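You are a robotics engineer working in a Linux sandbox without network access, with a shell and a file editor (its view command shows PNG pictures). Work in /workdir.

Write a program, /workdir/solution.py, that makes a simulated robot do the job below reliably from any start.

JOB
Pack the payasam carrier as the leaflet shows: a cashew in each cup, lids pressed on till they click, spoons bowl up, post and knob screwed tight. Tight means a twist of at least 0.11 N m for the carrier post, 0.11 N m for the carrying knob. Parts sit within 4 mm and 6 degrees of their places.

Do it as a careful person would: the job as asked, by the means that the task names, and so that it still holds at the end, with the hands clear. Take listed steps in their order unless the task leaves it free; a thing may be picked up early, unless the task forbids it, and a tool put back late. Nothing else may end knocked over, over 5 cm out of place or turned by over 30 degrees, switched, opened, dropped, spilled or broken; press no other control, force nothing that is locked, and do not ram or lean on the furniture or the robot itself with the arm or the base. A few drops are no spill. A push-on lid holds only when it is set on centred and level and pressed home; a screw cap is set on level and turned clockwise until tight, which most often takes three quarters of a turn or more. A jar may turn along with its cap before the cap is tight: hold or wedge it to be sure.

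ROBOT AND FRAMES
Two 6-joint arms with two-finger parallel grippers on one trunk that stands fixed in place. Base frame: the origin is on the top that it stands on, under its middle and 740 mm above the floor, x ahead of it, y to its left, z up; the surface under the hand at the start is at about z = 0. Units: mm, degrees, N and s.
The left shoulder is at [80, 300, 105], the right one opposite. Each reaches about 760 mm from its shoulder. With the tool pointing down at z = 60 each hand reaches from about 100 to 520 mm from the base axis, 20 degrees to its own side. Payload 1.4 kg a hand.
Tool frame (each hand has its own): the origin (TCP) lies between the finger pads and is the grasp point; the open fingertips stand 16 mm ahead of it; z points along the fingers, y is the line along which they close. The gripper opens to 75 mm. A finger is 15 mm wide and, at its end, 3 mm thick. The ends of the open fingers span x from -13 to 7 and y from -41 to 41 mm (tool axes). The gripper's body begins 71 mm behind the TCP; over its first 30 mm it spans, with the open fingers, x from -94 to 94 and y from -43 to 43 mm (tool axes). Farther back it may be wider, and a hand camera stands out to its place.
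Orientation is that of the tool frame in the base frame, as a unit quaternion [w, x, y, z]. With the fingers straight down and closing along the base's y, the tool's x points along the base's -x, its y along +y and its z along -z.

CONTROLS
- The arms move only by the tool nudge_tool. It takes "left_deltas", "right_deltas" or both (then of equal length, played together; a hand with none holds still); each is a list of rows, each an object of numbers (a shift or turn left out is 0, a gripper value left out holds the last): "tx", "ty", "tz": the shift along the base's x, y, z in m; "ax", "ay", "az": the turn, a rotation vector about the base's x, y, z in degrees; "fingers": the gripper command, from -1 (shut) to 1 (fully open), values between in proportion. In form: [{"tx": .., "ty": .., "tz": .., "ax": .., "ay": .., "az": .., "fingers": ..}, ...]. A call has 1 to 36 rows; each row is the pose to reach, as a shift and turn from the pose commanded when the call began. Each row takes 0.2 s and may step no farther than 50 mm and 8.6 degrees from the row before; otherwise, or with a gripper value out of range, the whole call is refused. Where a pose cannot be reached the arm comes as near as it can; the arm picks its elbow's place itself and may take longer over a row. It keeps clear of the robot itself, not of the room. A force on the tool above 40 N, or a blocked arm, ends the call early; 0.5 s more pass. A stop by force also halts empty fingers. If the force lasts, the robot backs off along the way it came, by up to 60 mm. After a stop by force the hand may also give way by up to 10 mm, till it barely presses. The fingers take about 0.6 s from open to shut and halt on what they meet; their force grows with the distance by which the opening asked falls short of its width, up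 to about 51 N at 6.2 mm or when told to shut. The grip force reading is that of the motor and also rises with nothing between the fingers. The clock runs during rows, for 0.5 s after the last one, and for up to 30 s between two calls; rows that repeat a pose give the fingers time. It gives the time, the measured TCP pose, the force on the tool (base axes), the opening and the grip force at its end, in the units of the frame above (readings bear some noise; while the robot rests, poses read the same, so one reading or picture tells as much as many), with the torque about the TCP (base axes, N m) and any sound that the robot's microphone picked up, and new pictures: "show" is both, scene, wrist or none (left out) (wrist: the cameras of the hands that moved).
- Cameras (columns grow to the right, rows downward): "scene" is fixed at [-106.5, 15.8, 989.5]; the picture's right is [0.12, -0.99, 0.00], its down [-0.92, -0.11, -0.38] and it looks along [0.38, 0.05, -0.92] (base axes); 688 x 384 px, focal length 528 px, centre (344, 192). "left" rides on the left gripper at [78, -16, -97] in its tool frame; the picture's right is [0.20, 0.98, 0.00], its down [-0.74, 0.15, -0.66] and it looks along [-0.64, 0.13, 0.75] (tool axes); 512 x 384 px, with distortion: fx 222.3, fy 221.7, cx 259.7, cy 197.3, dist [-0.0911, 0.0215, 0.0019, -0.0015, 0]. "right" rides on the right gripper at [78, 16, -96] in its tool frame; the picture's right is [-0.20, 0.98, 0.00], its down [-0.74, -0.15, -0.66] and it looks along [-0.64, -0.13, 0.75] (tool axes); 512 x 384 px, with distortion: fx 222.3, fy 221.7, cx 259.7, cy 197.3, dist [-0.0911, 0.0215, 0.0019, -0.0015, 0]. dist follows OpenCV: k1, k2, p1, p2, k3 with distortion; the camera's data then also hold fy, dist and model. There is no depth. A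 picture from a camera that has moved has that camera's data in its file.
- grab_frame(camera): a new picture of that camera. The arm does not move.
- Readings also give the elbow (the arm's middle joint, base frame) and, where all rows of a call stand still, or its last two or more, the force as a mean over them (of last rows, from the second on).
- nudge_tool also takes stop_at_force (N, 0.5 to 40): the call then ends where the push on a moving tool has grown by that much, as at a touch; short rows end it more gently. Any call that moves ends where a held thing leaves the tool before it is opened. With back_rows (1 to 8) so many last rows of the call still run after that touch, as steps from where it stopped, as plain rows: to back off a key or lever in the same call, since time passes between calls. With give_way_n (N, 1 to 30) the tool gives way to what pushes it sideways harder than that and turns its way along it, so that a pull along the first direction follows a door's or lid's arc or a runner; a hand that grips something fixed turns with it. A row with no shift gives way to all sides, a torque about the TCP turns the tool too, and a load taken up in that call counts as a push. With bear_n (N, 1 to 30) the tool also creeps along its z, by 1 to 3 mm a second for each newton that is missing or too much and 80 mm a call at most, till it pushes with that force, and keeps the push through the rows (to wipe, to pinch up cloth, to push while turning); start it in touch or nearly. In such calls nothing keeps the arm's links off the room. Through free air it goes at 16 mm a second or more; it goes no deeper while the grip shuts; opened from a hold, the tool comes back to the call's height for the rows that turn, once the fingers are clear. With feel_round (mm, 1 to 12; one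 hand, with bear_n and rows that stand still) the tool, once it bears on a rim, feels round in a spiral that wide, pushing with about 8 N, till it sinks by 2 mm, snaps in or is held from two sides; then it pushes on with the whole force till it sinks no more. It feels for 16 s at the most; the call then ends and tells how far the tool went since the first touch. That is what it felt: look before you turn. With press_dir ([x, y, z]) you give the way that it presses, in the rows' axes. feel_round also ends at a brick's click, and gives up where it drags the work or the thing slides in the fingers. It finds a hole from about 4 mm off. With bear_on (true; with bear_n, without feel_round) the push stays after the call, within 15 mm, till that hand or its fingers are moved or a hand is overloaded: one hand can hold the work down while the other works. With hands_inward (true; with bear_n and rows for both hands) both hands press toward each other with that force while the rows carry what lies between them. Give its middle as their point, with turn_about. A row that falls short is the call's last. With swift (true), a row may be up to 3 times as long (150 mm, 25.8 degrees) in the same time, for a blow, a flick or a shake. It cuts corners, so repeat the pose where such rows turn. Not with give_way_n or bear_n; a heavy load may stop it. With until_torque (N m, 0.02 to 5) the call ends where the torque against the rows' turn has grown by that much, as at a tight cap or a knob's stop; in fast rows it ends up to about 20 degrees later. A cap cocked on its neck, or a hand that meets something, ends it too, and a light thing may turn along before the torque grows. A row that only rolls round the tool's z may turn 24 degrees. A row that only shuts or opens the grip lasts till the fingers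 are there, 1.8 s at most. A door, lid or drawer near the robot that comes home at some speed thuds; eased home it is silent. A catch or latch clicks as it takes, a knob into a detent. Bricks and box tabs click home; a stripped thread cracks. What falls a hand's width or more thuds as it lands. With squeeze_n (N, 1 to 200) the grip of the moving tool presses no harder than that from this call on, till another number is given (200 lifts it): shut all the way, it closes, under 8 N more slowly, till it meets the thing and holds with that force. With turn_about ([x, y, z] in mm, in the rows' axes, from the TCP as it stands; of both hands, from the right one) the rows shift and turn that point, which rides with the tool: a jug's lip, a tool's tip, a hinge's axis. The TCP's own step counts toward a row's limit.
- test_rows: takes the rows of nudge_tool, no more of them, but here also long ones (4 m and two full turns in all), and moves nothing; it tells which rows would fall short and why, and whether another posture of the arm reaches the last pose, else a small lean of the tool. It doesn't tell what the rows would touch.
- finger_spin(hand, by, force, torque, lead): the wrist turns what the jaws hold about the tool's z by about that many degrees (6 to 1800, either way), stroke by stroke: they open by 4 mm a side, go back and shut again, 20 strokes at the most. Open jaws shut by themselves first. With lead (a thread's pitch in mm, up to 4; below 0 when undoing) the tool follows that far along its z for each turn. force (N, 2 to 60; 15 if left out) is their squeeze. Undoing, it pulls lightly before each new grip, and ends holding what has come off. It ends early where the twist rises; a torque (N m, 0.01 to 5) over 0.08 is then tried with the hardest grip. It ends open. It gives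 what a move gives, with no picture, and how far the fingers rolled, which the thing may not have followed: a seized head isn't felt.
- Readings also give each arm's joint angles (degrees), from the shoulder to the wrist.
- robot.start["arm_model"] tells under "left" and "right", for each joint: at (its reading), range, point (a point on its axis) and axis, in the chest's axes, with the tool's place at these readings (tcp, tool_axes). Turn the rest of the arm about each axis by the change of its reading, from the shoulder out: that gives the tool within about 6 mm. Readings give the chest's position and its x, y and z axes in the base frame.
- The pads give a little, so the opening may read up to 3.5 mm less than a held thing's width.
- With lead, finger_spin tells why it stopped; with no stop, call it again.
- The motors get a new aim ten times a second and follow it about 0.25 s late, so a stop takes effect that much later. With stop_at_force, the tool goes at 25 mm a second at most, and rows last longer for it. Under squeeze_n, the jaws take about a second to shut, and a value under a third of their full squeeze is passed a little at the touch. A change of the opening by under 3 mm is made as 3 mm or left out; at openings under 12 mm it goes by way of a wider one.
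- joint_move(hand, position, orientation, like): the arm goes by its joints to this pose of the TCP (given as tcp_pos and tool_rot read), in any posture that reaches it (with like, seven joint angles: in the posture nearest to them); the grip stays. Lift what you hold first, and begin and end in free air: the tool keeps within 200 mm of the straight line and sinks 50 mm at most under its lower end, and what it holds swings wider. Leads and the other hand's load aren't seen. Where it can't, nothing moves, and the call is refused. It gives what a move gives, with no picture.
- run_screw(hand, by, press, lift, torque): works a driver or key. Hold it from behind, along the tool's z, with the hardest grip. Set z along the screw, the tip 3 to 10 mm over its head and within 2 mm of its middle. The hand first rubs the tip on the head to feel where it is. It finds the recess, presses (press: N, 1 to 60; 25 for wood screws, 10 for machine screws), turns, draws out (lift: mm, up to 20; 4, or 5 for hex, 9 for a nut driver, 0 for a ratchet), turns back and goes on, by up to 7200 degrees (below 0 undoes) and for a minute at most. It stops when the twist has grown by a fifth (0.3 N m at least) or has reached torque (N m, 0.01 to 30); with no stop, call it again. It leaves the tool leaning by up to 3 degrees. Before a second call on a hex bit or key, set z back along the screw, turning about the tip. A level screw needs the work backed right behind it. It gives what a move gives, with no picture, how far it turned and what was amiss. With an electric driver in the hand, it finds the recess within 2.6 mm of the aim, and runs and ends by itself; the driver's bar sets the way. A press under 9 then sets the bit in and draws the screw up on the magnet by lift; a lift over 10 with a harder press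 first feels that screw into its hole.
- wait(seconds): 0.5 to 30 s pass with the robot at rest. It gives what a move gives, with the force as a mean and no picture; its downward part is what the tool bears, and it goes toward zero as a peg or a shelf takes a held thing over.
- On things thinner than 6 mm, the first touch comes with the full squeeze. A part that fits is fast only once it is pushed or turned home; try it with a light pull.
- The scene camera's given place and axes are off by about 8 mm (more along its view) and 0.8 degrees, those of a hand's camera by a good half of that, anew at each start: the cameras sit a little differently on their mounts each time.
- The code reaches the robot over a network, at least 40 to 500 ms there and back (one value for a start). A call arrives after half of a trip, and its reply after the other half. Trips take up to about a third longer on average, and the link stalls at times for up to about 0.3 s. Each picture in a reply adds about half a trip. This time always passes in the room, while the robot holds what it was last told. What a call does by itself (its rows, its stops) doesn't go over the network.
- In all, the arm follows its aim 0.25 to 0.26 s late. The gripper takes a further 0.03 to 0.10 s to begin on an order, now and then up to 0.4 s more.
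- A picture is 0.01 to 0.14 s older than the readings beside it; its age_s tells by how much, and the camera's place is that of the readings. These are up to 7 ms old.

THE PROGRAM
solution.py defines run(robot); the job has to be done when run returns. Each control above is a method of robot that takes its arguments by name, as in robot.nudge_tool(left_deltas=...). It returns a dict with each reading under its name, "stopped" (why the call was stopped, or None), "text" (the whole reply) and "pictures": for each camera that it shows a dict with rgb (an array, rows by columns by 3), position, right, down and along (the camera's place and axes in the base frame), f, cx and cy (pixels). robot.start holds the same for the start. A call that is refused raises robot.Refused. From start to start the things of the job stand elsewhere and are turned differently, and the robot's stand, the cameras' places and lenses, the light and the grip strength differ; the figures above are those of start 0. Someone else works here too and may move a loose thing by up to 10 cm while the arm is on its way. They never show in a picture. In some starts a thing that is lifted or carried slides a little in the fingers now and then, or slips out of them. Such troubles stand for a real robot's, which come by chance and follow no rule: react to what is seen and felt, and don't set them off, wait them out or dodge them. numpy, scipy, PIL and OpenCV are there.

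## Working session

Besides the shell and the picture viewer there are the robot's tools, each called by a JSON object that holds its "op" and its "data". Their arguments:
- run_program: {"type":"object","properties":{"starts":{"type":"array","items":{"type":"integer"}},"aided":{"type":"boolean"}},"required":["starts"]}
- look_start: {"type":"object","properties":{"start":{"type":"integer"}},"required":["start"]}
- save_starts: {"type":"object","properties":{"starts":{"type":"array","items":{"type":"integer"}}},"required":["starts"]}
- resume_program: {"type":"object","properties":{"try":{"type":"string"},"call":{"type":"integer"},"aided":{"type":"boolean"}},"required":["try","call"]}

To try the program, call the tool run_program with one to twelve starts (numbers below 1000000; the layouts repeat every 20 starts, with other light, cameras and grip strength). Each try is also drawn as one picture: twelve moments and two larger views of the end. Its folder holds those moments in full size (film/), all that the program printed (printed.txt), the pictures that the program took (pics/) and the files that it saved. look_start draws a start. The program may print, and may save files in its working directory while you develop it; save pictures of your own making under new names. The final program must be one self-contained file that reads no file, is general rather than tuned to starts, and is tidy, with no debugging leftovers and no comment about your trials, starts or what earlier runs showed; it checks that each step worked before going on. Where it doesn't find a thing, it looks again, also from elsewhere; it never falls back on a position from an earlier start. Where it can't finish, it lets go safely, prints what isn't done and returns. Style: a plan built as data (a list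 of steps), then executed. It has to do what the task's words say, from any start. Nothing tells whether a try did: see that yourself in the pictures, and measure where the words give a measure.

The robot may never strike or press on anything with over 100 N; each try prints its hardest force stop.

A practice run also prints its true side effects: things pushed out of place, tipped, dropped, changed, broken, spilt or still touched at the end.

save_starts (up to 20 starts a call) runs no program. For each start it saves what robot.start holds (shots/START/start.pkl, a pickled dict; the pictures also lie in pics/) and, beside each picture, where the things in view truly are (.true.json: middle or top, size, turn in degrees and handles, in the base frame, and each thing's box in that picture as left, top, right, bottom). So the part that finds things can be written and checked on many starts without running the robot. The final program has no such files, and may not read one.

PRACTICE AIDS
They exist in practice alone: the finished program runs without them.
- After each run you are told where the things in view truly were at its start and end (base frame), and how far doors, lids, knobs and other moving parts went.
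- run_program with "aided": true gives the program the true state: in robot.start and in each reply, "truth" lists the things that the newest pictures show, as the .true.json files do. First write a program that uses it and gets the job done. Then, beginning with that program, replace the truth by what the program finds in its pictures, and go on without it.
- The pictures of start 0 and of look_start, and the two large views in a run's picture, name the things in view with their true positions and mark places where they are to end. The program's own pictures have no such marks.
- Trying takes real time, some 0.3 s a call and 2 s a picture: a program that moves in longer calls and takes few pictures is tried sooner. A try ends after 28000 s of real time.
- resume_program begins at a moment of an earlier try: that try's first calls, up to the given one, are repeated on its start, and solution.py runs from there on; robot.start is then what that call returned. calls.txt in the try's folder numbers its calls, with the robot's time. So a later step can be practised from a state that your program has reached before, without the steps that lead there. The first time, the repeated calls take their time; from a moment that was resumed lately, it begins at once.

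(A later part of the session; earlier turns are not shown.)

```bash
cd /workdir && cat src/d_room.py
```

```text
# -------------------------------------------------------------------- room

WORK_AREA = ((90, 530), (-640, 640))
LEAFLET_WIDTH = 480


def resting(aside, height=0.1, yaw=0.0):
    """The doubt about a thing that stands level."""
    return spread(aside, aside, height, 0.1, 0.1, yaw)


def columns(shape):
    """Upright cylinders (x, y, top, radius) that together hold a shape."""
    found = []
    for piece in shape.pieces:
        if isinstance(piece, Lathe):
            found += [(*piece.at[:2], z, r) for r, z in piece.profile
                      if r > 0 and ((piece.profile >= (r, z)).all(1)).sum() == 1]
        else:
            found += [(x, y, z + r, max(r, 2.5)) for x, y, z, r in piece.knots[::3]]
    return np.array(found)


def hand_cloud(arm, opening):
    """Points on the fingers, the gripper's body and the camera, in the tool frame."""
    points = [(x, y, -68) for x in np.linspace(-94, 25, 10) for y in np.linspace(-opening / 2 - 25, opening / 2 + 25, 9)]
    points += [(x, y, -82) for x in (60, 78, 95) for y in (-6, 9, 23, 38)]
    for z in (14, 8, 2, -5, -14, -24, -35, -45, -55):
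        back, thick = -6 - 0.88 * (14 - z), np.interp(z, (-55, -14, 14), (25, 7.5, 3))
        points += [(x, s * (opening / 2 + y), z) for x in np.linspace(back, 6.5, int(2.6 - back / 9))
                   for y in (0, thick) for s in (-1, 1)]
    return np.array(points) * [1, -arm.side, 1]


class Room:
    """What is known of the table: the things on it, and how to see them and keep clear of them."""

    def __init__(self, robot):
        self.robot, self.belief, self.bodies = robot, Belief(), []
        self.arms = [Arm(robot, name, self.belief) for name in ('left', 'right')]
        for arm in self.arms:
            arm.team = self.arms
        self.carrier, self.trays, self.leaflet = None, [], None

    def add(self, kind, local, cov, parent=None):
        self.bodies.append(Body(self.belief, kind, local, cov, parent))
        return self.bodies[-1]

    def all(self, kind):
        return [body for body in self.bodies if body.kind is kind]

    def aboard(self, body):
        """Whether this is the carrier or something that rides on it."""
        return isinstance(body, Body) and (body is self.carrier or self.aboard(body.parent))

    def sees_carrier(self, shot):
        """Whether a shot shows the carrier, with all that rides on it, where it is thought to be."""
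        fits = [fit for body, fit in shot.fits.items() if fit and self.aboard(body)]
        return sum(fit.support * fit.length for fit in fits) > 0.27 * max(sum(fit.length for fit in fits), 150)

    def other(self, arm):
        return self.arms[arm is self.arms[0]]

    def snap(self, arm):
        return Shot(self.robot.grab_frame(camera=arm.name)['pictures'][arm.name], arm.camera.pose())

    def see_fingers(self, arm):
        """Learns from the fingers' outline how the camera sits on the hand."""
        shot = self.snap(arm)
        shape = Shape(*(Wire(np.c_[edge, np.zeros(len(edge))], inner=(0, 0, 0)) for edge in arm.finger_edges()))
        about = apply(arm.pose(), shape.middle)
        rows = arm.motion(about) - arm.camera.motion(about)
        fit = match(shot, shape, arm.pose(), rows @ self.belief.cov @ rows.T)
        if fit.support > 0.4:
            self.belief.update(rows, fit.weight, fit.pull)
        return fit.support > 0.4

    def look(self, arm, doubts=None):
        """Takes a picture and follows every known thing in it, the most telling one first.

        doubts gives, for things that may have shifted, how far to look round them.
        """
        shot, doubts = self.snap(arm), doubts or {}
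        shot.arm, shot.fits = arm, {}
        shot.free[278:] = 0
        for edge in arm.finger_edges():
            shot.blot(shot.free, apply(arm.pose(), edge), 3)
        eye, other = shot.camera[:3, 3], self.other(arm)
        cloud, beside = hand_cloud(other, other.width), apply(inv(other.pose()), eye)[1]
        for part in (cloud[:, 2] < -60, (cloud[:, 2] > -60) & (cloud[:, 1] * beside > 0)):
            points = apply(other.pose(), cloud[part])
            if apply(inv(shot.camera), points)[:, 2].min() > 40:
                shot.blot(shot.free, points, 1)
        for body in sorted(self.bodies, key=lambda b: norm(b.middle() - eye) / b.kind.shape.size):
            if norm(body.middle() - eye) < 290 + 2 * body.kind.shape.size:
                self.follow(shot, body, doubts.get(body))
        shot.camera = arm.camera.pose()
        return shot

    def screens(self, shot, body):
        """The shapes and poses of the other things that may hide this one."""
        eye, middle, found = shot.camera[:3, 3], body.middle(), []
        for other in self.bodies:
            if other is not body and len(other.kind.shape.bands):
                offset, ray = other.middle() - eye, middle - eye
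                nearest = ray * np.clip(offset @ ray / (ray @ ray), 0, 1)
                if norm(offset - nearest) < other.kind.shape.size + body.kind.shape.size:
                    found.append((other.kind.shape, other.pose()))
        return found

    def sight(self, shot, body):
        """How the state moves a thing, about its middle, relative to the shot's camera."""
        shot.camera = shot.arm.camera.pose()
        return body.motion(body.middle()) - shot.arm.camera.motion(body.middle())

    def follow(self, shot, body, doubt=None):
        """Fits a thing's outline in the newest shot and takes the result in if it is clear."""
        rows, sway, kind = self.sight(shot, body), body.sway(body.middle()), body.kind
        cov, screens = rows @ self.belief.cov @ rows.T, self.screens(shot, body)
        fit = match(shot, kind.shape, body.pose(), cov, screens)
        if doubt is not None:
            cov = cov + sway @ doubt @ sway.T
            wide = match(shot, kind.shape, body.pose(), cov, screens)
            if (wide and wide.share > 0.3 - 0.1 * (kind is CARRIER) and wide.twist @ solve(cov, wide.twist) < 14
                    and wide.support > max(kind.clear, fit.support + 0.08 if fit else 0)):
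                self.belief.loosen(body, doubt)
                fit = wide
        shot.fits[body] = fit
        if fit and fit.support > kind.clear:
            self.belief.update(rows, fit.weight, fit.pull)
            body.misses = 0
        elif fit and fit.share > 0.5 and fit.support < 0.6 * kind.clear:
            body.misses += 1

    def catch_carrier(self, shot):
        """Finds the carrier anew, in a shot whose camera may still stand far from where it is thought."""
        aboard = [body for body in self.bodies if self.aboard(body)]
        score, pose = self.search(CARRIER, [shot], 1, aboard)[0]
        if score < 0.08:
            return False
        about = apply(pose, CARRIER.shape.middle)
        rows, flow = shot.arm.camera.motion(about), shot.flow(about[None], about)[0] / 5
        cov = rows @ self.belief.cov @ rows.T + resting(60, yaw=7)
        cov = cov - cov @ flow.T @ solve(flow @ cov @ flow.T + np.eye(2), flow @ cov)
        before = bearing(self.carrier.pose()[:3, 0]) if self.carrier else 0
        poses = frame(pose[:3, 3], spin(before + np.arange(-45, 45, 15.)))
        fits = [match(shot, CARRIER.shape, pose, cov, seed=k) for k, pose in enumerate(poses)]
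        pose, fit = max(zip(poses, fits), key=lambda pair: pair[1].support if pair[1] else 0)
        if not fit or fit.support < CARRIER.clear * (0.7 if len(aboard) > 2 else 1):
            return False
        self.carrier = self.carrier or self.add(CARRIER, pose, resting(60))
        self.carrier.attach(None, pose, resting(60, yaw=7))
        self.belief.update(self.sight(shot, self.carrier), fit.weight / 4, fit.pull / 4)
        self.belief.loosen(self.carrier, resting(4, yaw=1))
        self.belief.loosen(shot.arm, spread(*[0.1] * 3, *[0.4] * 3, *[0] * 21))
        self.follow(shot, self.carrier)
        return shot.shows(self.carrier)

    def evidence(self, shot, kind, places, blur):
        """How much a shot speaks for a thing at each of these nearby places and each of its turns."""
        eye, centre = shot.camera[:3, 3], places.mean(0)
        distance, shape = norm(centre - eye), kind.shape
        scores, weights = np.zeros((2, len(kind.yaws), len(places)))
        if distance > 400 + shape.size or not shot.free[shot.index(shot.project(places + shape.middle))].any():
            return scores, weights
        for k, axes in enumerate(spin(np.array(kind.yaws, float))):
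            spots = shot.index(shot.project(places[:, None] + kind.patch @ axes.T))
            shown, (mean, scale) = shot.unexplained[spots], kind.tint
            alike = np.exp(-0.5 * np.square((shot.tint[spots] - mean) / scale).sum(2))
            alike = (alike * shown).sum(1) / np.maximum(shown.sum(1), 1)
            weights[k] = shown.mean(1) ** 2 * (250 / distance) ** 2
            likely = alike > 0.1
            if likely.any():
                near = (eye - centre) @ axes
                points, tangents, normals = shape.outline(near, max(3, shape.size / 10))
                keep = np.flatnonzero(~shape.hides(points + 0.3 * normals, near))
                points, tangents = (v[keep[::len(keep) // 90 + 1]] @ axes.T for v in (points, tangents))
                spots = shot.index(shot.project(places[likely, None] + points))
                shown, bins = shot.unexplained[spots], shot.across(centre + points, tangents)[2]
                edge = (shot.ridge(blur)[(bins, *spots)] * shown).sum(1) / (shown.sum(1) + 3)
                scores[k, likely] = (edge + 0.03) * np.sqrt(alike[likely]) * blur
        return scores, weights

    def search(self, kind, shots, count, ignore=()):
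        """The likeliest free places for things of a kind, as (score, pose), best first."""
        step = float(np.clip(round(kind.shape.radius / 10), 2, 6))
        xs, ys = (np.arange(*ends, step) for ends in WORK_AREA)
        grid = np.stack(np.broadcast_arrays(xs[:, None], ys, 0.), -1)
        grid[..., 2] = self.floor(grid)
        total, weight = np.zeros((2, len(kind.yaws), len(xs), len(ys)), np.float32)
        tile, known = int(90 / step), [b for b in self.bodies if b.kind is not STAND and b not in ignore]
        for shot in shots:
            shot.unexplained = shot.free.copy()
            for body in known:
                shot.blot(shot.unexplained, apply(body.pose(), body.kind.shape.cloud), 1)
            scores, weights = np.zeros((2, *total.shape), np.float32)
            for i in range(0, len(xs), tile):
                for j in range(0, len(ys), tile):
                    part = grid[i:i + tile, j:j + tile]
                    found = self.evidence(shot, kind, part.reshape(-1, 3), 3 if kind is CARRIER else 1)
                    cell = np.s_[:, i:i + tile, j:j + tile]
                    scores[cell], weights[cell] = (f.reshape(-1, *part.shape[:2]) for f in found)
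            total += weights * np.array([cv2.dilate(s, np.ones((3, 3))) + s for s in scores]) / 2
            weight += weights
        score, best = total / (weight + 0.4), []
        if kind is SPOON:
            score *= grid[..., 2] == TRAY_FLOOR
        apart = max(kind.shape.radius, kind.shape.height / 4)
        taken = [(body.place(), apart if body.kind is kind else body.kind.shape.radius) for body in known]
        for _ in range(count):
            for place, radius in taken:
                score[:, norm((grid - place)[..., :2], axis=2) < radius + 0.7 * kind.shape.radius] = -1
            k, i, j = np.unravel_index(score.argmax(), score.shape)
            best.append((score[k, i, j], frame(grid[i, j], spin(float(kind.yaws[k])))))
            taken = [(grid[i, j], apart)]
        return best

    def backing(self, kind, pose, cov, shots):
        """How well a thing's outline fits, over all the shots that would show it at this pose."""
        screens = [(body.kind.shape, body.pose()) for body in self.bodies
                   if len(body.kind.shape.bands) and norm(body.place() - pose[:3, 3]) < 150]
        fits = [match(shot, kind.shape, pose, cov, screens) for shot in shots
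                if norm(shot.camera[:3, 3] - pose[:3, 3]) < 420]
        fits = [fit for fit in fits if fit and fit.share > 0.5]
        return sum(fit.support * fit.length ** 2 for fit in fits) / (sum(fit.length ** 2 for fit in fits) + 1)

    def find_trays(self, shots):
        """The trays, as the rectangles round what looks teal from above."""
        xs, ys = (np.arange(low - 40, high + 40, 2.) for low, high in WORK_AREA)
        grid = np.stack(np.broadcast_arrays(xs[:, None], ys, TRAY_RIM - 2), -1)
        teal = weight = 1e-3
        for shot in shots:
            spots = shot.index(shot.project(grid))
            near = shot.free[spots] * (250 / norm(grid - shot.camera[:3, 3], axis=2)) ** 4
            teal, weight = teal + near * (shot.tint[spots][..., 0] < -0.2), weight + near
        mask = cv2.morphologyEx(np.uint8((teal / weight > 0.5) & (weight > 0.05)), cv2.MORPH_OPEN, np.ones((4, 4)))
        self.trays = []
        for contour in cv2.findContours(mask, cv2.RETR_EXTERNAL, cv2.CHAIN_APPROX_SIMPLE)[0]:
            if cv2.contourArea(contour) > 2500:
                (x, y), size, yaw = cv2.minAreaRect(np.float32(grid[contour[:, 0, 1], contour[:, 0, 0], :2]))
                self.trays.append((frame((x, y, 0), spin(yaw)), np.divide(size, 2)))

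    def floor(self, points):
        """The height of what things stand on: a tray or the table."""
        inside = np.zeros(points.shape[:-1], bool)
        for pose, half in self.trays:
            inside |= (abs(apply(inv(pose), points)[..., :2]) < half).all(-1)
        return inside * TRAY_FLOOR

    def obstacles(self, ignore=()):
        """Upright cylinders (x, y, top, radius) round the trays' rims and all that is not in a hand."""
        found = [np.zeros((0, 4))]
        for pose, half in self.trays:
            corners = (half - 3.5) * [(1, 1), (-1, 1), (-1, -1), (1, -1), (1, 1)]
            rim = np.vstack([np.linspace(a, b, 45) for a, b in zip(corners, corners[1:])])
            found.append(np.c_[apply(pose, np.c_[rim, [TRAY_RIM] * len(rim)]), [4] * len(rim)])
        for body in self.bodies:
            if body not in ignore and not isinstance(body.parent, Arm):
                own = columns(body.kind.shape)
                found.append(np.c_[apply(body.pose(), own[:, :3]), own[:, 3]])
        return np.vstack(found)

    def clearance(self, poses, cloud, ignore=(), wall=True):
        """For each tool pose, how far these points of the hand stay from the things on the table."""
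        points = apply(poses.reshape(-1, 4, 4), cloud).astype(np.float32)
        clear = np.minimum(np.where(cloud[:, 2] < -20, points[..., 2] - TRAY_FLOOR, 20), 20)
        if wall and self.leaflet is not None:
            x, y, z = np.moveaxis(points - self.leaflet, -1, 0)
            clear = np.minimum(clear, np.maximum(0.25 * z - x, abs(y) - LEAFLET_WIDTH / 2))
        order = np.argsort(points[..., 2], axis=None)
        flat, clear = points.reshape(-1, 3)[order], clear.ravel()
        for x, y, top, radius in self.obstacles(ignore):
            count = np.searchsorted(flat[:, 2], top + 20)
            low = flat[:count]
            gaps = np.maximum(np.hypot(low[:, 0] - x, low[:, 1] - y) - radius, low[:, 2] - top)
            clear[order[:count]] = np.minimum(clear[order[:count]], gaps)
        return clear.reshape(len(points), -1).min(1)

    def course(self, arm, goal, opening=None):
        """Postures that lift the hand as far as needed, swing it over and lower it to a pose."""
        cloud = hand_cloud(arm, max(arm.width, opening or 0))
        if arm.held:
            cloud = np.vstack([cloud, apply(arm.held.local, arm.held.kind.shape.cloud)])
        ends = arm.pose(), goal
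        for lift in range(0, 200, 15):
            level = max(end[2, 3] for end in ends) + lift
            rise, fall = (arm.reaching(frame(np.linspace(end[:3, 3], [*end[:2, 3], level],
                                                         int((level - end[2, 3]) / 25 + 1.95)), end[:3, :3]))
                          for end in ends)
            swing = np.linspace(rise[-1], fall[-1], int(abs(rise[-1] - fall[-1]).max() / 1.5) + 2)
            if self.clearance(arm.truly(swing)[0], cloud, wall=False).min() > 14:
                break
        corner = [rise[-1]] if len(rise) > 1 else []
        return np.array([*rise[1:], *corner, *fall[::-1]])

    def travel(self, arm, goal, opening=None, pace=30):
        arm.drive(self.course(arm, goal, opening), pace, opening)

    def view(self, arm, place, yaw, tilt, doubts=None):
        self.travel(arm, frame(place, pointing(yaw, tilt)), None if arm.held else FULL_OPENING, pace=40)
        return self.look(arm, doubts)
```

```bash
cd /workdir && cat src/c_arm.py && cat src/z_dev.py
```

```text
# -------------------------------------------------------------------- arms

JOINTS = [0, 1, 3, 4, 5, 6]
FRICTION_LAG = np.array([0.22, 0.5, 0.45, 0.28, 0.35, 0.35])
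STICKING_LAG = np.array([0.5, 1.0, 0.9, 0.7, 0.8, 0.8])
WOBBLE = np.array([0.07, 0.08, 0.08, 0.15, 0.15, 0.15])
HAND_BONES = [(-46, -45, -85), (-46, 45, -85), (70, 0, -97), (-20, 0, -85), (0, 0, 0)]


class Chain:
    """An arm's nominal kinematics, for many postures at once."""

    def __init__(self, model, chest):
        self.zero = np.array(model['at'])[JOINTS]
        self.low, self.high = np.array(model['range'])[JOINTS].T + [[0, 0, 20, 0, 0, 0], [0] * 6]
        self.axes = unit(np.array(model['axis'])[JOINTS])
        self.points = np.array(model['point'])[JOINTS] + chest
        self.tool = frame(np.array(model['tcp']) + chest,
                          Rotation.from_matrix(np.transpose(model['tool_axes'])).as_matrix())

    def links(self, joints):
        """The tool's pose, and each joint's axis with a point on it."""
        pose, axes, points = frame(np.zeros(joints.shape[:-1] + (3,))), [], []
        for j, (axis, point) in enumerate(zip(self.axes, self.points)):
            axes.append(pose[..., :3, :3] @ axis)
            points.append(pose[..., :3, :3] @ point + pose[..., :3, 3])
            a, skew = (joints[..., j, None, None] - self.zero[j]) * RAD, np.cross(np.eye(3), axis)
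            rotation = np.eye(3) + np.sin(a) * skew + (1 - np.cos(a)) * (skew @ skew)
            pose = pose @ frame(point - rotation @ point, rotation)
        return pose @ self.tool, np.stack(axes, -2), np.stack(points, -2)

    def forward(self, joints):
        """The tool's pose, and its twist for one degree of each joint."""
        pose, axes, points = self.links(joints)
        moves = np.concatenate([np.cross(axes, pose[..., None, :3, 3] - points) * RAD, axes], -1)
        return pose, moves.swapaxes(-1, -2)

    def bones(self, joints):
        """For each of some postures, points along the forearm, the wrist and the hand."""
        pose, _, points = self.links(joints)
        ends = np.concatenate([points[:, 2:], apply(pose, HAND_BONES)], 1)
        return np.concatenate(np.linspace(ends[:, :-1], ends[:, 1:], 6), 1)

    def inverse(self, goals):
        """Elbow-up postures for these tool poses, and whether each one gets there."""
        heading = bearing(goals[:, :3, 3] - self.points[0])
        joints = np.tile([0, 15, 90, 65, 90, 0.], (len(goals), 1))
        joints[:, 0] = heading * self.axes[0, 2]
        joints[:, 5] = wrapped(bearing(goals[:, :3, 1]) - 90 - heading) * np.sign(self.axes[5, 2])
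        scale = np.array([1, 1, 1, 3.5, 3.5, 3.5])
        for _ in range(20):
            pose, moves = self.forward(joints)
            error, moves = between(pose, goals) * scale, moves * scale[:, None]
            if abs(error).max() < 0.02:
                break
            back = moves.transpose(0, 2, 1)
            joints = joints + np.clip(solve(back @ moves + 0.01 * np.eye(6), back @ error[..., None])[..., 0], -15, 15)
        return joints, norm(error, axis=1) < 1


class Arm:
    """One arm: its readings, an estimate of how they err, and moves that allow for friction.

    A joint truly stands off its reading by a fixed offset, a sag under gravity,
    the play in its gears and a wobble that changes as it moves.
    """

    def __init__(self, robot, name, belief):
        self.robot, self.name, self.belief = robot, name, belief
        self.side = 1 if name == 'left' else -1
        self.chain = Chain(robot.start['arm_model'][name], np.array(robot.start['chest position']))
        self.errors = np.array([[0] * 6, [0, 1, 0.3, 1, 0, 0], [0.14, 0.04, 0.04, 0.04, 0.06, 0.08], [0] * 6])
        self.shift, self.slack, self.lag = np.zeros(3), np.zeros(6), np.zeros(6)
        self.joints, self.held = np.array(robot.start[name + '_joint angles'])[JOINTS], None
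        self.clicked, self.hindered, self.team = False, False, [self]
        belief.enrol(self, spread(0.8, 0.8, 0.8, 3.5, 3.5, 4, 0, 0.5, 0.4, 0.6, 0.6, 0, *[0.07] * 6, *WOBBLE, 12, 12, 12))
        self.read(robot.start)
        belief.update(self.motion(self.place())[:3], np.eye(3) / 25, (self.reading[:3, 3] - self.place()) / 25)
        mirror = np.diag([1., -self.side, 1, 1])
        self.camera = Body(belief, None, mirror @ CAMERA_MOUNT @ np.diag([-self.side, 1, 1, 1]),
                           spread(3.5, 2.5, 4.5, 0.3, 0.3, 0.3), self)

    def read(self, reply):
        w, x, y, z = reply[self.name + '_tool_rot']
        self.reading = frame(reply[self.name + '_tcp_pos'], Rotation.from_quat([x, y, z, w]).as_matrix())
        joints = np.array(reply[self.name + '_joint angles'])[JOINTS]
        pose, moves = self.chain.forward(joints)
        joints = joints + solve(moves.T @ moves + spread(*[2] * 6), moves.T @ between(pose, self.reading))
        moved, self.joints = joints - self.joints, joints
        self.width, self.force = reply[self.name + '_grip_width'], np.array(reply[self.name + '_ft_force'])
        self.torque = np.array(reply[self.name + '_ft_torque'])
        self.clicked = self.clicked or any(sound in str(reply.get('heard')) for sound in ('snap', 'click'))
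        self.slack = np.clip(self.slack + moved / 0.15, -1, 1)
        self.lag = self.lag - moved
        kept = np.exp(-abs(moved) / 6 - norm(moved) / 30)
        wobble = np.arange(18, 24) + self.slot.start
        self.errors[3] *= kept
        self.belief.cov[wobble] *= kept[:, None]
        self.belief.cov[:, wobble] *= kept
        self.belief.cov[wobble, wobble] += (1 - kept ** 2) * WOBBLE ** 2
        self.known = None

    def correct(self, change):
        self.errors, self.shift = self.errors + change[:24].reshape(4, 6), self.shift + change[24:]
        self.known = None

    def factors(self, joints):
        """What the offset, sag, play and wobble of each joint are multiplied by."""
        pose, moves = self.chain.forward(joints)
        sink = 120 * np.cross(moves[..., 3:, :], pose[..., :3, 2:3], axis=-2)[..., 2, :] - moves[..., 2, :] / RAD
        return np.stack(np.broadcast_arrays(1, sink / 300, -self.slack, 1), -2)

    def truly(self, joints):
        pose, moves = self.chain.forward(joints + (self.factors(joints) * self.errors).sum(-2))
        return frame(self.shift) @ pose, moves

    def pose(self):
        self.known = self.known or self.truly(self.joints)
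        return self.known[0]

    def place(self):
        return self.pose()[:3, 3]

    def motion(self, point):
        moves = lever(point - self.place()) @ self.known[1]
        rows = np.zeros((6, len(self.belief.cov)))
        rows[:, self.slot] = np.hstack([moves * f for f in self.factors(self.joints)] + [np.eye(6, 3)])
        return rows

    def heading(self, point):
        return bearing(point - self.chain.points[0])

    def postures(self, goals):
        """Joint readings at which the tool truly has these poses, and their distance from the limits."""
        joints, solved = self.chain.inverse(frame(-self.shift) @ goals.reshape(-1, 4, 4))
        joints = joints - (self.factors(joints) * self.errors).sum(-2)
        margin = np.minimum(joints - self.chain.low, self.chain.high - joints).min(1)
        return joints, np.where(solved, margin, -99)

    def reaching(self, goals):
        """Postures for these poses, the tool leant outward or inward as far as it takes to get there."""
        goals = goals.reshape(-1, 4, 4)
        axes = spin(self.heading(goals[:, :3, 3])) @ [0, -1, 0]
        tilts = np.r_[0:50:2.5, -2.5:-35:-2.5]
        leant = np.array([frame(goals[:, :3, 3], turn(axes * t) @ goals[:, :3, :3]) for t in tilts])
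        joints, margin = self.postures(leant)
        fits = margin.reshape(len(tilts), -1) > 1.5
        if not fits.any(0).all():
            raise Trouble(f'a place is out of the {self.name} arm\'s reach')
        return joints.reshape(len(tilts), -1, 6)[fits.argmax(0), np.arange(len(goals))]

    def finger_edges(self):
        return [(np.array(edge) + [0, s * self.width / 2, 0]) * [1, -self.side, 1]
                for s, edge in zip((1, -1), FINGER_EDGES)]

    def drive(self, path, pace=30, opening=None, pressing=False, **options):
        """Runs through postures, this many mm a row, and returns the last reply."""
        postures, lag, commands = [self.joints], self.lag, []
        for goal in np.reshape(path, (-1, 6)):
            gap = between(*self.chain.forward(np.array([postures[-1], goal]))[0])
            count = int(max(norm(gap[:3]) / pace, norm(gap[3:]) / 5.5)) + 1
            way = np.sign(goal - postures[-1]) * (abs(goal - postures[-1]) > 0.06)
            ahead = np.clip(way * lag, FRICTION_LAG, STICKING_LAG if count == 1 else FRICTION_LAG)
            lag = np.where(way, way * ahead, np.clip(lag, -STICKING_LAG, STICKING_LAG))
            postures += list(np.linspace(postures[-1], goal, count + 1)[1:])
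            commands += [posture + lag for posture in postures[-count:]]
        reply = self.command(commands, opening, **options)
        if reply['stopped'] and not options:
            raise Trouble(f'the {self.name} arm was stopped: {reply["stopped"]}')
        if not pressing:
            self.lag = np.clip(self.lag, -STICKING_LAG, STICKING_LAG)
        return reply

    def command(self, commands, opening=None, **options):
        """Sends joint aims as rows, counted from the aim that stands."""
        fingers = {} if opening is None else {'fingers': float(np.clip(2 * opening / FULL_OPENING - 1, -1, 1))}
        aims = [self.joints + self.lag]
        for aim in commands:
            gap = between(*self.chain.forward(np.array([aims[-1], aim]))[0])
            aims += list(np.linspace(aims[-1], aim, int(max(norm(gap[:3]) / 45, norm(gap[3:]) / 8)) + 2)[1:])
        for first in range(0, len(aims) - 1, 36):
            batch = np.array(aims[first:first + 37])
            poses = self.chain.forward(batch)[0]
            twists = between(poses[0], poses[1:]) * [0.001, 0.001, 0.001, 1, 1, 1]
            rows = [dict(zip(('tx', 'ty', 'tz', 'ax', 'ay', 'az'), map(float, t)), **fingers) for t in twists]
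            reply = self.robot.nudge_tool(**{self.name + '_deltas': rows}, **options)
            self.lag = batch[-1] - self.joints
            for arm in self.team:
                arm.read(reply)
            self.hindered = 'other arm' in reply['text']
            if reply['stopped'] or 'bear_n' in options:
                self.lag = np.zeros(6)
            if reply['stopped']:
                break
        return reply

    def grip(self, opening, **options):
        return self.command([self.joints + self.lag], opening, **options)

    def rise(self, height):
        """Goes straight up, however far below the tool its aim has been pressing."""
        start = self.pose()
        for _ in range(6):
            left = start[2, 3] + height - self.place()[2]
            if left < 4:
                break
            self.drive(self.reaching(raised(start, height - np.linspace(left, 0, int(left / 12) + 2)[1:])), 10)

    def settle(self, goal, tolerance, point=(0, 0, 0), pace=12):
        """Homes in on a nearby pose until a point of the tool is this close to its place."""
        for attempt in range(8):
            error = between(self.pose(), goal)
            error[:3] = apply(goal, point) - apply(self.pose(), point)
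            aside = norm(error[:2])
            level = abs(error[2]) < max(1.2, tolerance) and norm(error[3:]) < max(1.1, tolerance)
            if level and aside < tolerance + 0.08 * attempt:
                break
            if level and aside < 3:
                moves = lever(apply(self.pose(), point) - self.place()) @ self.known[1]
                joints = self.joints.copy()
                joints[[0, 3]] += solve(moves[:2, [0, 3]], error[:2])
                joints = joints if joints[3] < self.chain.high[3] - 1 else self.reaching(goal)
            else:
                joints = self.reaching(goal)
            self.drive(joints, pace)


import pickle as _pk, time as _tm, traceback as _tb, io as _io
class _Rec:
    def __init__(s, robot):
        s._r, s.log, s.start, s.Refused, s.base = robot, [], robot.start, robot.Refused, 0
    def __getattr__(s, name):
        if name.startswith('_'): raise AttributeError(name)
        f = getattr(s._r, name)
        def call(**kw):
            rep = f(**kw); keep = dict(rep)
            if rep.get('pictures'):
                keep['pictures'] = {c: {**p, 'rgb': None} for c, p in rep['pictures'].items()}
            s.log.append((name, kw, keep))
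            odd = [l for l in rep['text'].split('\n') if l and not l.startswith(('left_', 'right_', 'left joints', 'right joints', 'time', 'chest', 'pic', 'truth'))]
            key = ' '.join(odd)[:60]; same = key == getattr(s, '_key', None) and 'reach' in key; s._key = key
            if name != 'grab_frame' and (rep['stopped'] or odd) and not same: say('  !', ' | '.join(odd)[:300], [k for k in rep if 'sound' in k or 'heard' in k])
            return rep
        return call
_KINDS = {k.name: k for k in list(globals().values()) if isinstance(k, Kind)}
_CLS = {k: v for k, v in globals().items() if isinstance(v, type) and v.__module__ == __name__}
def say(*a):
    with open('trace.txt', 'a') as f: print(REC.base + len(REC.log), *a, file=f)
def _dump(obj, name):
    class P(_pk.Pickler):
        def persistent_id(s, o):
            if isinstance(o, Kind): return 'K' + o.name
            if isinstance(o, _Rec): return 'R'
            if isinstance(o, Step): return 'S%d' % PLAN.index(o)
            if isinstance(o, type) and _CLS.get(o.__name__) is o: return 'C' + o.__name__
    with open(name, 'wb') as f: P(f).dump(obj)
def _load(name):
    class U(_pk.Unpickler):
        def persistent_load(s, p): return REC if p == 'R' else PLAN[int(p[1:])] if p[0] == 'S' else (_KINDS if p[0] == 'K' else _CLS)[p[1:]]
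    return U(open(name, 'rb')).load()
def ckpt(job, name=''):
    n = REC.base + len(REC.log); _dump(job, f'ck_{n}.pkl'); say('CKPT', name)
def resume(run, n):
    REC.base = n; job = _load(f'/workdir/runs/{run}/ck_{n}.pkl')
    for k, v in dict(done=list(job.packed), mishaps=0, random=np.random.default_rng(0), undo=None).items(): job.__dict__.setdefault(k, v)
    return job
def truth(name, near):
    for n, kw, r in REC.log[::-1]:
        if n == 'grab_frame' and r.get('truth'):
            c = [t for t in r['truth'] if name in t['name']]
            if c:
                t = min(c, key=lambda t: norm(np.array(t['centre']) - near)); return t['centre'], t['tilt'], t['yaw']
            return
_NAMES = dict(cup='payasam cup', lid='cup lid', post='carrier post', knob='knob', washer='washer', plate='keeper', spoon='spoon', cashew='cashew')
_CAR = [None]
def _err(room, b):
    c = truth('carrier base', 0); _CAR[0] = c = c or _CAR[0]
    t = truth(_NAMES[b.kind.name], b.middle())
    if not (t and c and room.carrier): return ''
    e = b.middle() - room.carrier.middle() - (np.array(t[0]) - c[0])
    return f'ERR{e.round(0)} {t[1]}/{lean(b.pose()):.0f}' if norm(e) < 40 else ''
def _true(job, step):
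    b = job.packed.get(step); c = truth('carrier base', 0) or _CAR[0]
    t = b and truth(_NAMES[b.kind.name], b.middle())
    if t and c:
        at = np.array(step.at, float) + (step.on.at if step.on else 0)
        d = np.array(t[0]) - apply(frame(np.array(c[0]) * [1, 1, 0], spin(wrapped(c[2], 90))), at)
        say('TRUE', b.kind.name, d[:2].round(1), t[0][2], 'tilt', t[1], 'yaw', round(wrapped(t[2] - c[2], 90)))
def finish(job):
    for step in PLAN:
        if step not in job.done and not job.attempt(step): break
    job.leave(); print('done', len(job.done))
_attempt = Job.attempt
def _attempt2(self, step):
    if not self.done and not self.packed: ckpt(self, 'survey')
    say('STEP', PLAN.index(step), step.text); r = _attempt(self, step); _true(self, step); ckpt(self, f'after {PLAN.index(step)} {r}'); return r
Job.attempt = _attempt2
def _draw(room, shot, s=1.5):
    im = cv2.resize(np.clip((shot.image / 20) ** 2 - 8, 0, 255).astype(np.uint8)[:, :, ::-1], None, fx=s, fy=s, interpolation=cv2.INTER_CUBIC); tx = []
    for b, f in shot.fits.items():
        P = outline(shot, b.kind.shape, b.pose(), room.screens(shot, b), 4)[0]
        if not len(P) or not f: continue
        U = shot.project(P)
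        for u, v in U: cv2.circle(im, (int((u + .5) * s * 16 - 8), int((v + .5) * s * 16 - 8)), 7, (0, 255, 0) if f.support > b.kind.clear else (0, 0, 255), -1, cv2.LINE_AA, 4)
    im = im[::-1, ::-1].copy(); n = REC.base + len(REC.log)
    cv2.putText(im, str(n), (5, 20), 0, .7, (0, 0, 255), 2); cv2.imwrite(f'o_{n:04d}.jpg', im, [1, 88])
_look = Room.look
def _look2(self, arm, doubts=None):
    before = {b: b.local.copy() for b in self.bodies}; p0 = arm.place()
    shot = _look(self, arm, doubts); _draw(self, shot)
    say('  look', arm.name[0], (arm.place() - p0).round(1), *[f'{b.kind.name}:{f.support:.2f}/{f.share:.1f}' + (f'>{between(before[b], b.local).round(1)}' if norm(between(before[b], b.local)) > 1 else '') for b, f in shot.fits.items() if f and (b in (doubts or {}) or b is arm.held or b is self.carrier or f.support < b.kind.clear and f.share > .5 or norm(between(before[b], b.local)) > 3)], *[_err(self, a.held) for a in self.arms if a.held])
    return shot
Room.look = _look2
_settle = Arm.settle
def _settle2(self, goal, tolerance, point=(0, 0, 0), *a, **k):
    n = len(REC.log); e0 = apply(self.pose(), point) - apply(goal, point); r = _settle(self, goal, tolerance, point, *a, **k)
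    say('  settle', len(REC.log) - n, e0.round(1), '->', (apply(self.pose(), point) - apply(goal, point)).round(1), between(goal, self.pose())[3:].round(1)); return r
Arm.settle = _settle2
_run = run
def run(robot):
    np.set_printoptions(suppress=True, linewidth=200)
    rec, t0, c0 = _Rec(robot), _tm.time(), _tm.process_time()
    globals()['REC'] = rec
    try: globals().get('experiment', _run)(rec)
    except Exception: say(_tb.format_exc()); print(_tb.format_exc()[-600:])
    _pk.dump((dict(robot.start), rec.log), open('log.pkl', 'wb'))
    print('real', round(_tm.time() - t0), 'cpu', round(_tm.process_time() - c0))
```

```bash
cd /workdir && cat src/a_geo.py
```

```text
"""Pack the payasam carrier as its leaflet shows.

Every part is found and followed in the hand cameras by fitting its outline.
One Kalman filter holds the parts' poses together with the arms' own errors,
so a hand is always steered relative to what its camera has just seen.
Lengths are in mm, angles in degrees; a twist is a shift and a rotation vector.
"""
from dataclasses import dataclass

import cv2
import numpy as np
from numpy.linalg import inv, norm, solve
from scipy.spatial.distance import cdist
from scipy.spatial.transform import Rotation

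RAD = np.pi / 180
UP = np.array([0., 0., 1.])


class Trouble(Exception):
    """A step did not work out."""


class Misfit(Trouble):
    """A part that was set on would not fasten, and has to be set on anew."""


# ---------------------------------------------------------------- geometry

def turn(vector):
    return Rotation.from_rotvec(np.asarray(vector, float) * RAD).as_matrix()


def spin(degrees):
    return turn(np.multiply.outer(degrees, UP))


def angles(matrix):
    return Rotation.from_matrix(matrix).as_rotvec() / RAD


def frame(place=(0, 0, 0), axes=np.eye(3)):
    place = np.asarray(place, float)
    pose = np.zeros(np.broadcast_shapes(place.shape[:-1], axes.shape[:-2]) + (4, 4))
    pose[..., :3, :3], pose[..., :3, 3], pose[..., 3, 3] = axes, place, 1
    return pose


def apply(pose, points):
    points = np.asarray(points, float)
    if pose.ndim == 2:
        return points @ pose[:3, :3].T + pose[:3, 3]
    return points @ pose[:, :3, :3].transpose(0, 2, 1) + pose[:, None, :3, 3]


def raised(pose, height):
    return frame(np.multiply.outer(height, UP)) @ pose


def twisted(pose, twist, about=None):
    about = pose[:3, 3] if about is None else about
    return frame(about + twist[:3], turn(twist[3:])) @ frame(-about) @ pose


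def between(start, end):
    """The twist, about the start's origin, that leads from one pose to another."""
    rotation = end[..., :3, :3] @ start[..., :3, :3].swapaxes(-1, -2)
    return np.concatenate([end[..., :3, 3] - start[..., :3, 3], angles(rotation)], -1)


def lever(offset):
    """Restates a twist about a point that lies this far away."""
    matrix = np.eye(6)
    matrix[:3, 3:] = np.cross(np.eye(3), offset).T * RAD
    return matrix


def spread(*sigma):
    return np.diag(np.square(np.array(sigma, float)))


def unit(vectors):
    return vectors / (norm(vectors, axis=-1, keepdims=True) + 1e-12)


def bearing(vector):
    return np.arctan2(vector[..., 1], vector[..., 0]) / RAD


def wrapped(degrees, period=360):
    return (degrees + period / 2) % period - period / 2


def pointing(yaw, tilt):
    """Tool axes: fingers down, leant forward by tilt, then turned by yaw."""
    return spin(yaw) @ turn(np.multiply.outer(tilt, [0, -1, 0])) @ np.diag([-1., 1, -1])


def righting(axis):
    """The least rotation that brings this axis upright."""
    return turn(unit(np.cross(axis, UP)) * np.arccos(np.clip(axis[2], -1, 1)) / RAD)


def lean(pose):
    return np.arccos(np.clip(pose[2, 2], -1, 1)) / RAD


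# ------------------------------------------------------------------ shapes

class Lathe:
    """A round solid, given by (radius, height) from its foot round to its top."""

    def __init__(self, profile, at=(0, 0), smooth=()):
        self.profile, self.at = np.array(profile, float), np.array([*at, 0.])
        self.corners = [i for i, (r, _) in enumerate(profile) if r > 0 and i not in smooth]
        self.runs = np.diff(self.profile, axis=0)
        self.normals = unit(self.runs[:, ::-1] * [1, -1])
        self.bands = np.c_[np.tile(at, (len(self.runs), 1)), self.profile[:-1], self.runs]

    def outline(self, eye, step):
        """Points of its corners and silhouette, their tangents and outward normals."""
        eye, found = eye - self.at, []
        for i in self.corners:
            r, z = self.profile[i]
            a = np.linspace(0, 2 * np.pi, max(10, int(2 * np.pi * r / step)), endpoint=False)
            out = np.c_[np.cos(a), np.sin(a), 0 * a]
            nr, nz = unit(self.normals[max(i - 1, 0):i + 1].sum(0))
            found.append((r * out + z * UP, np.cross(UP, out), nr * out + nz * UP))
        for start, run, (nr, nz) in zip(self.profile, self.runs, self.normals):
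            graze = (nr * start[0] + nz * (start[1] - eye[2])) / (nr * norm(eye[:2]) + 1e-9)
            count = int(norm(run) / step + 0.3)
            if nr < 0.3 or abs(graze) >= 1 or not count:
                continue
            r, z = (start + np.outer((np.arange(count) + 0.5) / count, run)).T[..., None]
            for a in bearing(eye) * RAD + np.arccos(graze) * np.array([-1, 1]):
                out = np.tile([np.cos(a), np.sin(a), 0], (count, 1))
                found.append((r * out + z * UP, unit(run[0] * out + run[1] * UP), nr * out + nz * UP))
        points, tangents, normals = map(np.vstack, zip(*found))
        return points + self.at, tangents, normals


class Wire:
    """A line through (x, y, z, radius) knots: a bent rod, or the rounded edge of a blade round this inner point."""
    bands = np.zeros((0, 6))

    def __init__(self, knots, inner=None):
        self.knots, self.inner = np.array(knots, float), inner
        self.run = np.r_[0, np.cumsum(norm(np.diff(self.knots[:, :3], axis=0), axis=1))]

    def outline(self, eye, step):
        count = max(3, int(self.run[-1] / step))
        along = (np.arange(count) + 0.5) / count * self.run[-1]
        ends = [np.stack([np.interp(along + d, self.run, c) for c in self.knots.T], 1) for d in (-0.3, 0.3)]
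        side = unit(np.cross(ends[1][:, :3] - ends[0][:, :3], eye - ends[0][:, :3]))
        signs = (-1, 1) if self.inner is None else [np.sign((side * (ends[0][:, :3] - self.inner)).sum(1))[:, None]]
        a, b = (np.vstack([end[:, :3] + s * side * end[:, 3:] for s in signs]) for end in ends)
        return (a + b) / 2, unit(b - a), unit(eye - a)


class Shape:
    def __init__(self, *pieces):
        self.pieces = pieces
        self.bands = np.vstack([piece.bands for piece in pieces])
        self.cloud = self.outline(np.array([300., 200, 100]), 5)[0]
        low, high = self.cloud.min(0), self.cloud.max(0)
        self.radius, self.height = norm(self.cloud[:, :2], axis=1).max(), high[2]
        self.middle = np.array([0, 0, (low[2] + high[2]) / 2])
        self.size = norm(self.cloud - self.middle, axis=1).max()

    def outline(self, eye, step):
        return [np.vstack(x) for x in zip(*(piece.outline(eye, step) for piece in self.pieces))]

    def hides(self, points, eye):
        """Which points lie behind one of its conical bands, seen from the eye."""
        cx, cy, r0, z0, dr, dz = self.bands.T
        dz = np.where(dz == 0, 1e-3, dz)
        (x, y, z), (u, v, w) = points.T[..., None], (eye - points).T[..., None]
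        x, y, r, s = x - cx, y - cy, r0 + dr / dz * (z - z0), dr / dz * w
        a, b, c = u * u + v * v - s * s, x * u + y * v - r * s, x * x + y * y - r * r
        with np.errstate(all='ignore'):
            t = (np.multiply.outer([-1, 1], np.sqrt(b * b - a * c)) - b) / a
            part = (z + t * w - z0) / dz
        return ((t > 0) & (t < 1) & (part >= 0) & (part <= 1)).any((0, 2))


def arc(start, end, count):
    a = np.linspace(start, end, count) * RAD
    return np.cos(a), np.sin(a)


def patch(radius, low, high):
    """A spiral of points on which a thing's colour is sampled."""
    return np.c_[np.transpose(arc(0, 1510, 12)) * np.linspace(0.6, 1, 12)[:, None] * radius,
                 np.linspace(low, high, 12)]


# Colours as (log red/green, log green/blue, log brightness): the mean and its spread.
STEEL = (0, 0.02, 0), (0.13, 0.14, 1.2)
MIRROR = (0, 0.04, 0), (0.22, 0.18, 1.0)
PAYASAM = (0.4, 0.85, 0), (0.13, 0.3, 1.0)
NUT = (0.14, 0.46, 0.6), (0.1, 0.15, 0.6)
ORANGE = (0.56, 0.8, 0.5), (0.17, 0.33, 0.8)
CREAM = (0.02, 0.03, 0.55), (0.12, 0.14, 0.6)
BLACK = (0.03, 0.03, -1.2), (0.17, 0.17, 0.7)

DECK = 6.2
RINGS = [(x, y) for x in (40.15, -40.15) for y in (40.15, -40.15)]
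TUBES = [(78, 0), (0, 78), (-78, 0), (0, -78)]
RING_TOP, TUBE_TOP, STUD_TOP = 18.7, 43.4, 17.2
TUBE_PLAY, BOWL = 2.5, 87.6
TRAY_FLOOR, TRAY_RIM = 4.0, 12.0


@dataclass(eq=False)
class Kind:
    """A kind of thing: how it looks and how it is gripped."""
    name: str
    shape: Shape
    count: int = 1
    patch: np.ndarray = None
    tint: tuple = STEEL
    yaws: tuple = (0,)      # the turns at which it is looked for
    clear: float = 0.3      # the support above which a fit of its outline is believed
    tips: float = 1.3       # how high above its foot the fingertips take it
    width: float = 0
    give: float = 6         # how much less than its width the shut fingers may read
    squeeze: float = 25
    sides: tuple = ()       # the hand's yaws that suit it; any, if it is round


CARRIER = Kind(
    'carrier',
    Shape(Lathe([(95.8, 0), (95.8, DECK), (0, DECK)], smooth=[0]),
          Lathe([(3.6, DECK), (3.6, STUD_TOP), (0, STUD_TOP)]),
          *(Lathe([(24, DECK + 0.1), (24.7, RING_TOP), (22.8, DECK + 0.1)], at) for at in RINGS),
          *(Lathe([(7.3, DECK + 0.1), (7.3, TUBE_TOP), (6.8, TUBE_TOP), (6.8, DECK)], at, [2, 3]) for at in TUBES)),
    patch=patch(90, 6, 6), yaws=range(0, 90, 15))
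POST = Kind(
    'post', Shape(Lathe([(8.75, 0), (8.75, 60.6), (3.7, 60.6), (3.7, 90.5), (2.9, 92), (0, 92)], smooth=[3])),
    patch=patch(3, 10, 55), tint=MIRROR, clear=0.22, tips=32, width=17.5, squeeze=50)
CUP = Kind(
    'cup', Shape(Lathe([(21.4, 0), (25.8, 52.9), (26.1, 54.6), (24, 54.6), (24.5, 39.6), (0, 39.6)], smooth=[1])),
    count=4, patch=patch(10, 48, 48), tint=PAYASAM, tips=34, width=51)
CASHEW = Kind(
    'cashew',
    Shape(Wire([(8.4 * c, 8.4 * s - 4, 4.5, 2.6 + 1.9 * max(s, 0) ** 0.7) for c, s in zip(*arc(-8, 188, 15))])),
    count=4, patch=np.c_[np.transpose(arc(25, 155, 6)) * 8.4 - (0, 4), [5.5] * 6], tint=NUT,
    yaws=range(0, 360, 30), clear=0.22, width=23, give=16, squeeze=6)
LID = Kind(
    'lid', Shape(Lathe([(28.7, 0), (28.7, 11.8), (0, 11.8)])),
    count=4, patch=patch(22, 12, 12), tint=ORANGE, tips=1.8, width=58, squeeze=15)
PLATE = Kind(
    'plate', Shape(Lathe([(47.3, 0), (47.3, 4), (10, 1.6), (10, 11.6), (4.3, 11.6), (4.3, 0)], smooth=[0, 5])),
    patch=patch(40, 2, 2), tips=3.2, width=20, squeeze=40)
WASHER = Kind(
    'washer', Shape(Lathe([(11, 0), (11, 7.8), (4, 7.8), (4, 0)], smooth=[3])),
    patch=patch(8.5, 7, 7), tint=CREAM, width=22, give=7, squeeze=7)
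KNOB = Kind(
    'knob', Shape(Lathe([(12.3, 0), (9.7, 18.9), (16.4, 25.7), (16.4, 36.8), (0, 40)], smooth=[1])),
    patch=patch(9, 15, 36), tint=BLACK, clear=0.24, tips=22, width=35, squeeze=30)
SPOON = Kind(
    'spoon',
    Shape(Wire([(-1.5, 9 * c, BOWL + 15.4 * s, 1) for c, s in zip(*arc(-74, 254, 28))], (-1.5, 0, BOWL)),
          *(Wire([(0, s * y, z, 1) for y, z in ((1.4, 71), (2.4, 45), (2.9, 25), (2.9, 8), (2.6, 1))], (0, 0, 25))
            for s in (-1, 1)),
          *(Wire([(0, -y, 1, 1), (0, y, 1, 1)], (0, 0, 25)) for y in (2, 2.5, 3))),
    count=4, patch=patch(2, 78, 96), tint=MIRROR, clear=0.22, tips=77, width=20, squeeze=20, sides=(0,))
STAND = Kind('stand', Shape(Lathe([(7.1, 0), (7.1, 35), (6, 35), (6, 0)], smooth=[2, 3])))

# The right hand as seen by its camera; the left one is its mirror image.
CAMERA_MOUNT = frame((78.2, 16.1, -97.2), Rotation.from_matrix(
    [[-0.2033, -0.7383, -0.6431], [0.9791, -0.1533, -0.1336], [0, -0.6568, 0.7541]]).as_matrix())
FINGER_EDGES = (
    [(-65.9, 3.3, -55), (-5.8, -0.3, 12.6), (6.2, 0.3, 13.8), (6.2, 2.8, 13.8),
     (6.75, 7.5, -13.9), (6.5, 25.2, -55.7), (6.5, 25.2, -60)],
    [(-56.5, -2.4, -45), (-5.8, 0.3, 12.6), (6.2, -0.3, 13.8), (6.2, -2.8, 13.8),
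     (7.2, -6.8, -14.1), (6.5, -22.85, -50.7), (5.1, -24.25, -66)])
FULL_OPENING = 75.0
TIP = np.array([2., 0, 15])
```

```bash
cd /workdir && cat dev/tr.sh dev/sum.sh dev/x4.py dev/ld.py; ls runs | tail -12; W=170 dev/tr.sh 027_start9 770 850 'settle' | cut -c1-190 | head -90
```

```text
#!/bin/bash
# tr.sh run from to [pattern to drop]
awk -v a=$2 -v b=$3 '$1+0>=a && $1+0<=b' /workdir/runs/$1/trace.txt | sed 's/  */ /g; s/\[ /[/g; s/ \]/]/g; s/np.float64//g' | grep -v -E "${4:-XXXX}" | cut -c1-${W:-170}
#!/bin/bash
# summary of full runs
for d in /workdir/runs/$1_start*; do echo "== ${d##*_} last: $(grep CKPT $d/trace.txt | tail -1)"; grep -E 'STEP|TRUE|TROUBLE|LOST|CARRIER|relay|other arm|Trace|Error|  !' $d/trace.txt | grep -v "snap\|click" | sed 's/  */ /g; s/\[ /[/g' | awk '/STEP/{printf " |%s",$3; next} /TRUE/{x=$4;y=$5;gsub(/[][]/,"",x);gsub(/[][]/,"",y); r=sqrt(x*x+y*y); if($3!="cashew" && (r>2.9||$(NF-2)>2||($3=="spoon"&&($NF>3||$NF<-3)))) printf " T%.1f/t%s/y%s",r,$(NF-2),$NF; next} /relay/{printf " relay"; next} /other arm/{printf " GUARD"; next} /  ?!/{printf " {%s %s}",$1,substr($0,index($0,"!")+2,48); next} {printf " <%s>",$0}' | fold -w 400; echo; done
def experiment(robot):
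    finish(resume('019_start12', 983))
"""load a checkpoint offline"""
import sys; sys.path.insert(0,'/workdir/dev')
src=open('/workdir/dev/prog.py').read()+open('/workdir/src/z_dev.py').read()
exec(src)
np.set_printoptions(suppress=True,linewidth=200)
class _R: start=None; Refused=Exception
REC=_Rec(_R())
def say(*a): print(*a)
025_start8
026_start18
026_start5
026_start8
027_start0
027_start1
027_start16
027_start17
027_start19
027_start2
027_start5
027_start9
770 look l [-0. 0. -0.1] carrier:0.42/0.5 ERR[-4. -1. -0.] 55/0
773 first [-1.4 -0. 17.] 0.6 [0.9 0.8 6.3]
774 look r [0.3 0.2 -0.3] carrier:0.38/0.2 washer:0.16/0.4 ERR[-4. -1. -1.] 55/1
775 look l [-0. -0. 0.] carrier:0.43/0.5 ERR[-4. -1. -1.] 55/1
775 seen [-1.2 -0.3 16.7] 0.6
777 look r [0.4 -0.8 0.4] carrier:0.40/0.2 washer:0.19/0.4 ERR[-4. -1. 0.] 51/1
778 look l [0. 0. -0.] carrier:0.43/0.5 ERR[-4. -1. 0.] 51/1
778 second [-1. 0.1 16.3] 0.8 [0.2 -1.8 15.9]
780 look r [0.2 -0.3 0.3] carrier:0.39/0.2 washer:0.20/0.5 ERR[-4. -1. -0.] 50/1
781 look l [0.1 0.1 -0.] carrier:0.43/0.5 ERR[-4. -1. -0.] 50/1
781 second [-1. 0.1 16.3] 1.3 [-2. -2.7 17.2]
784 look r [-0.5 0.1 -0.5] carrier:0.41/0.2 washer:0.24/0.5 ERR[-4. -1. -1.] 52/1
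785 look l [0. 0.1 -0.] carrier:0.42/0.5 ERR[-4. -1. -1.] 52/1
787 first [1.1 -2.4 16.5] 0.5 [1.9 0. 5.]
788 look r [0.2 -0.5 0.1] carrier:0.41/0.2 washer:0.20/0.5 ERR[-4. -1. -1.] 51/0
789 look l [-0. -0. 0.] carrier:0.44/0.5 ERR[-4. -1. -1.] 51/0
789 seen [0.6 -2.7 16.5] 0.4
791 look r [0.3 -0.3 0.6] carrier:0.38/0.2 washer:0.29/0.5 ERR[-4. -1. -1.] 49/2
792 look l [-0. 0. 0.] carrier:0.42/0.5 ERR[-4. -1. -1.] 49/2
792 second [0.3 -2. 16.2] 1.8 [0.2 -0.1 12.8]
794 look r [0.1 -0. 0.3] carrier:0.39/0.2 washer:0.25/0.5 ERR[-4. -1. -0.] 49/2
795 look l [0. 0. 0.] carrier:0.41/0.5 ERR[-4. -1. -0.] 49/2
795 second [0.3 -2. 16.] 2.1 [-1.8 -2. 17.4]
797 look r [-0.1 -0.1 -0.5] carrier:0.41/0.3 washer:0.30/0.5 ERR[-4. -2. -0.] 48/1
798 look l [0. 0. 0.] carrier:0.43/0.5 ERR[-4. -2. -0.] 48/1
804 first [0. 0.6 16.4] 0.2 [1.4 0.9 8.2]
805 look r [0.2 -0. 0.2] carrier:0.37/0.2 washer:0.45/0.4>[-6. -0.6 4.5 -1. 26.4 1.2] ERR[6. -0. -5.] 22/26
806 look l [-0. -0. 0.1] carrier:0.41/0.5 ERR[6. -0. -5.] 22/26
806 seen [0.6 -6.7 14.2] 26.2
808 look r [1.7 -1. 0.4] carrier:0.39/0.2 plate:0.22/0.8 washer:0.54/0.4>[0.2 0.2 1.1 0. 0.9 -1.9] stand:0.19/0.5 ERR[11. -0. -7.] 8/3
809 look l [-0. -0. 0.] carrier:0.44/0.5 plate:0.24/0.8 ERR[11. -0. -7.] 8/3
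809 second [2.1 -13. 13.8] 3.1 [-0.7 -0.3 5.3]
811 look r [0.7 -0.4 0.4] carrier:0.37/0.2 plate:0.17/0.8 spoon:0.20/0.6 washer:0.47/0.2>[3.4 0.2 1. 0.3 0.7 0.6] ERR[10. 0. -10.] 8/4
812 look l [-0. 0. 0.] carrier:0.44/0.5 plate:0.18/0.8 ERR[10. 1. -10.] 8/4
812 second [2.5 -11.8 10.2] 4.1 [-1. 1.3 5.5]
812 TROUBLE the washer does not go in
818 look r [0.4 -0.4 0.4] washer:0.38/0.4 ERR[1. -8. -10.] 13/2
819 look r [0. -0. -0.1] washer:0.37/0.4 ERR[1. -8. -11.] 13/2
829 look r [2.7 -0.1 1.9] stand:0.22/1.0 stand:0.18/1.0 washer:0.30/0.4 ERR[0. -9. -16.] 8/3
836 ! stops so far: 1, the hardest at 40 N | stopped in row 2 (right hand): the force on the tool passed its limit at 40 N (the readings are from after the stop); the com
836 TROUBLE the right arm was stopped: stopped in row 2 (right hand): the force on the tool passed its limit at 40 N (the readings are from after the stop); the commanded
837 ! stops so far: 1, the hardest at 40 N []
838 ! stops so far: 1, the hardest at 40 N []
839 ! stops so far: 1, the hardest at 40 N []
840 look r [1.2 0.4 0.8] stand:0.26/1.0 washer:0.40/0.4 ERR[2. -9. -10.] 14/3
841 look r [-0. 0.1 -0.1] stand:0.26/1.0 washer:0.42/0.4 ERR[2. -8. -10.] 14/3
842 ! stops so far: 1, the hardest at 40 N []
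843 ! stops so far: 1, the hardest at 40 N []
844 ! stops so far: 1, the hardest at 40 N []
845 ! stops so far: 1, the hardest at 40 N []
846 ! stops so far: 1, the hardest at 40 N []
847 ! stops so far: 1, the hardest at 40 N []
848 ! stops so far: 1, the hardest at 40 N []
849 ! stops so far: 1, the hardest at 40 N []
850 ! stops so far: 1, the hardest at 40 N []
```

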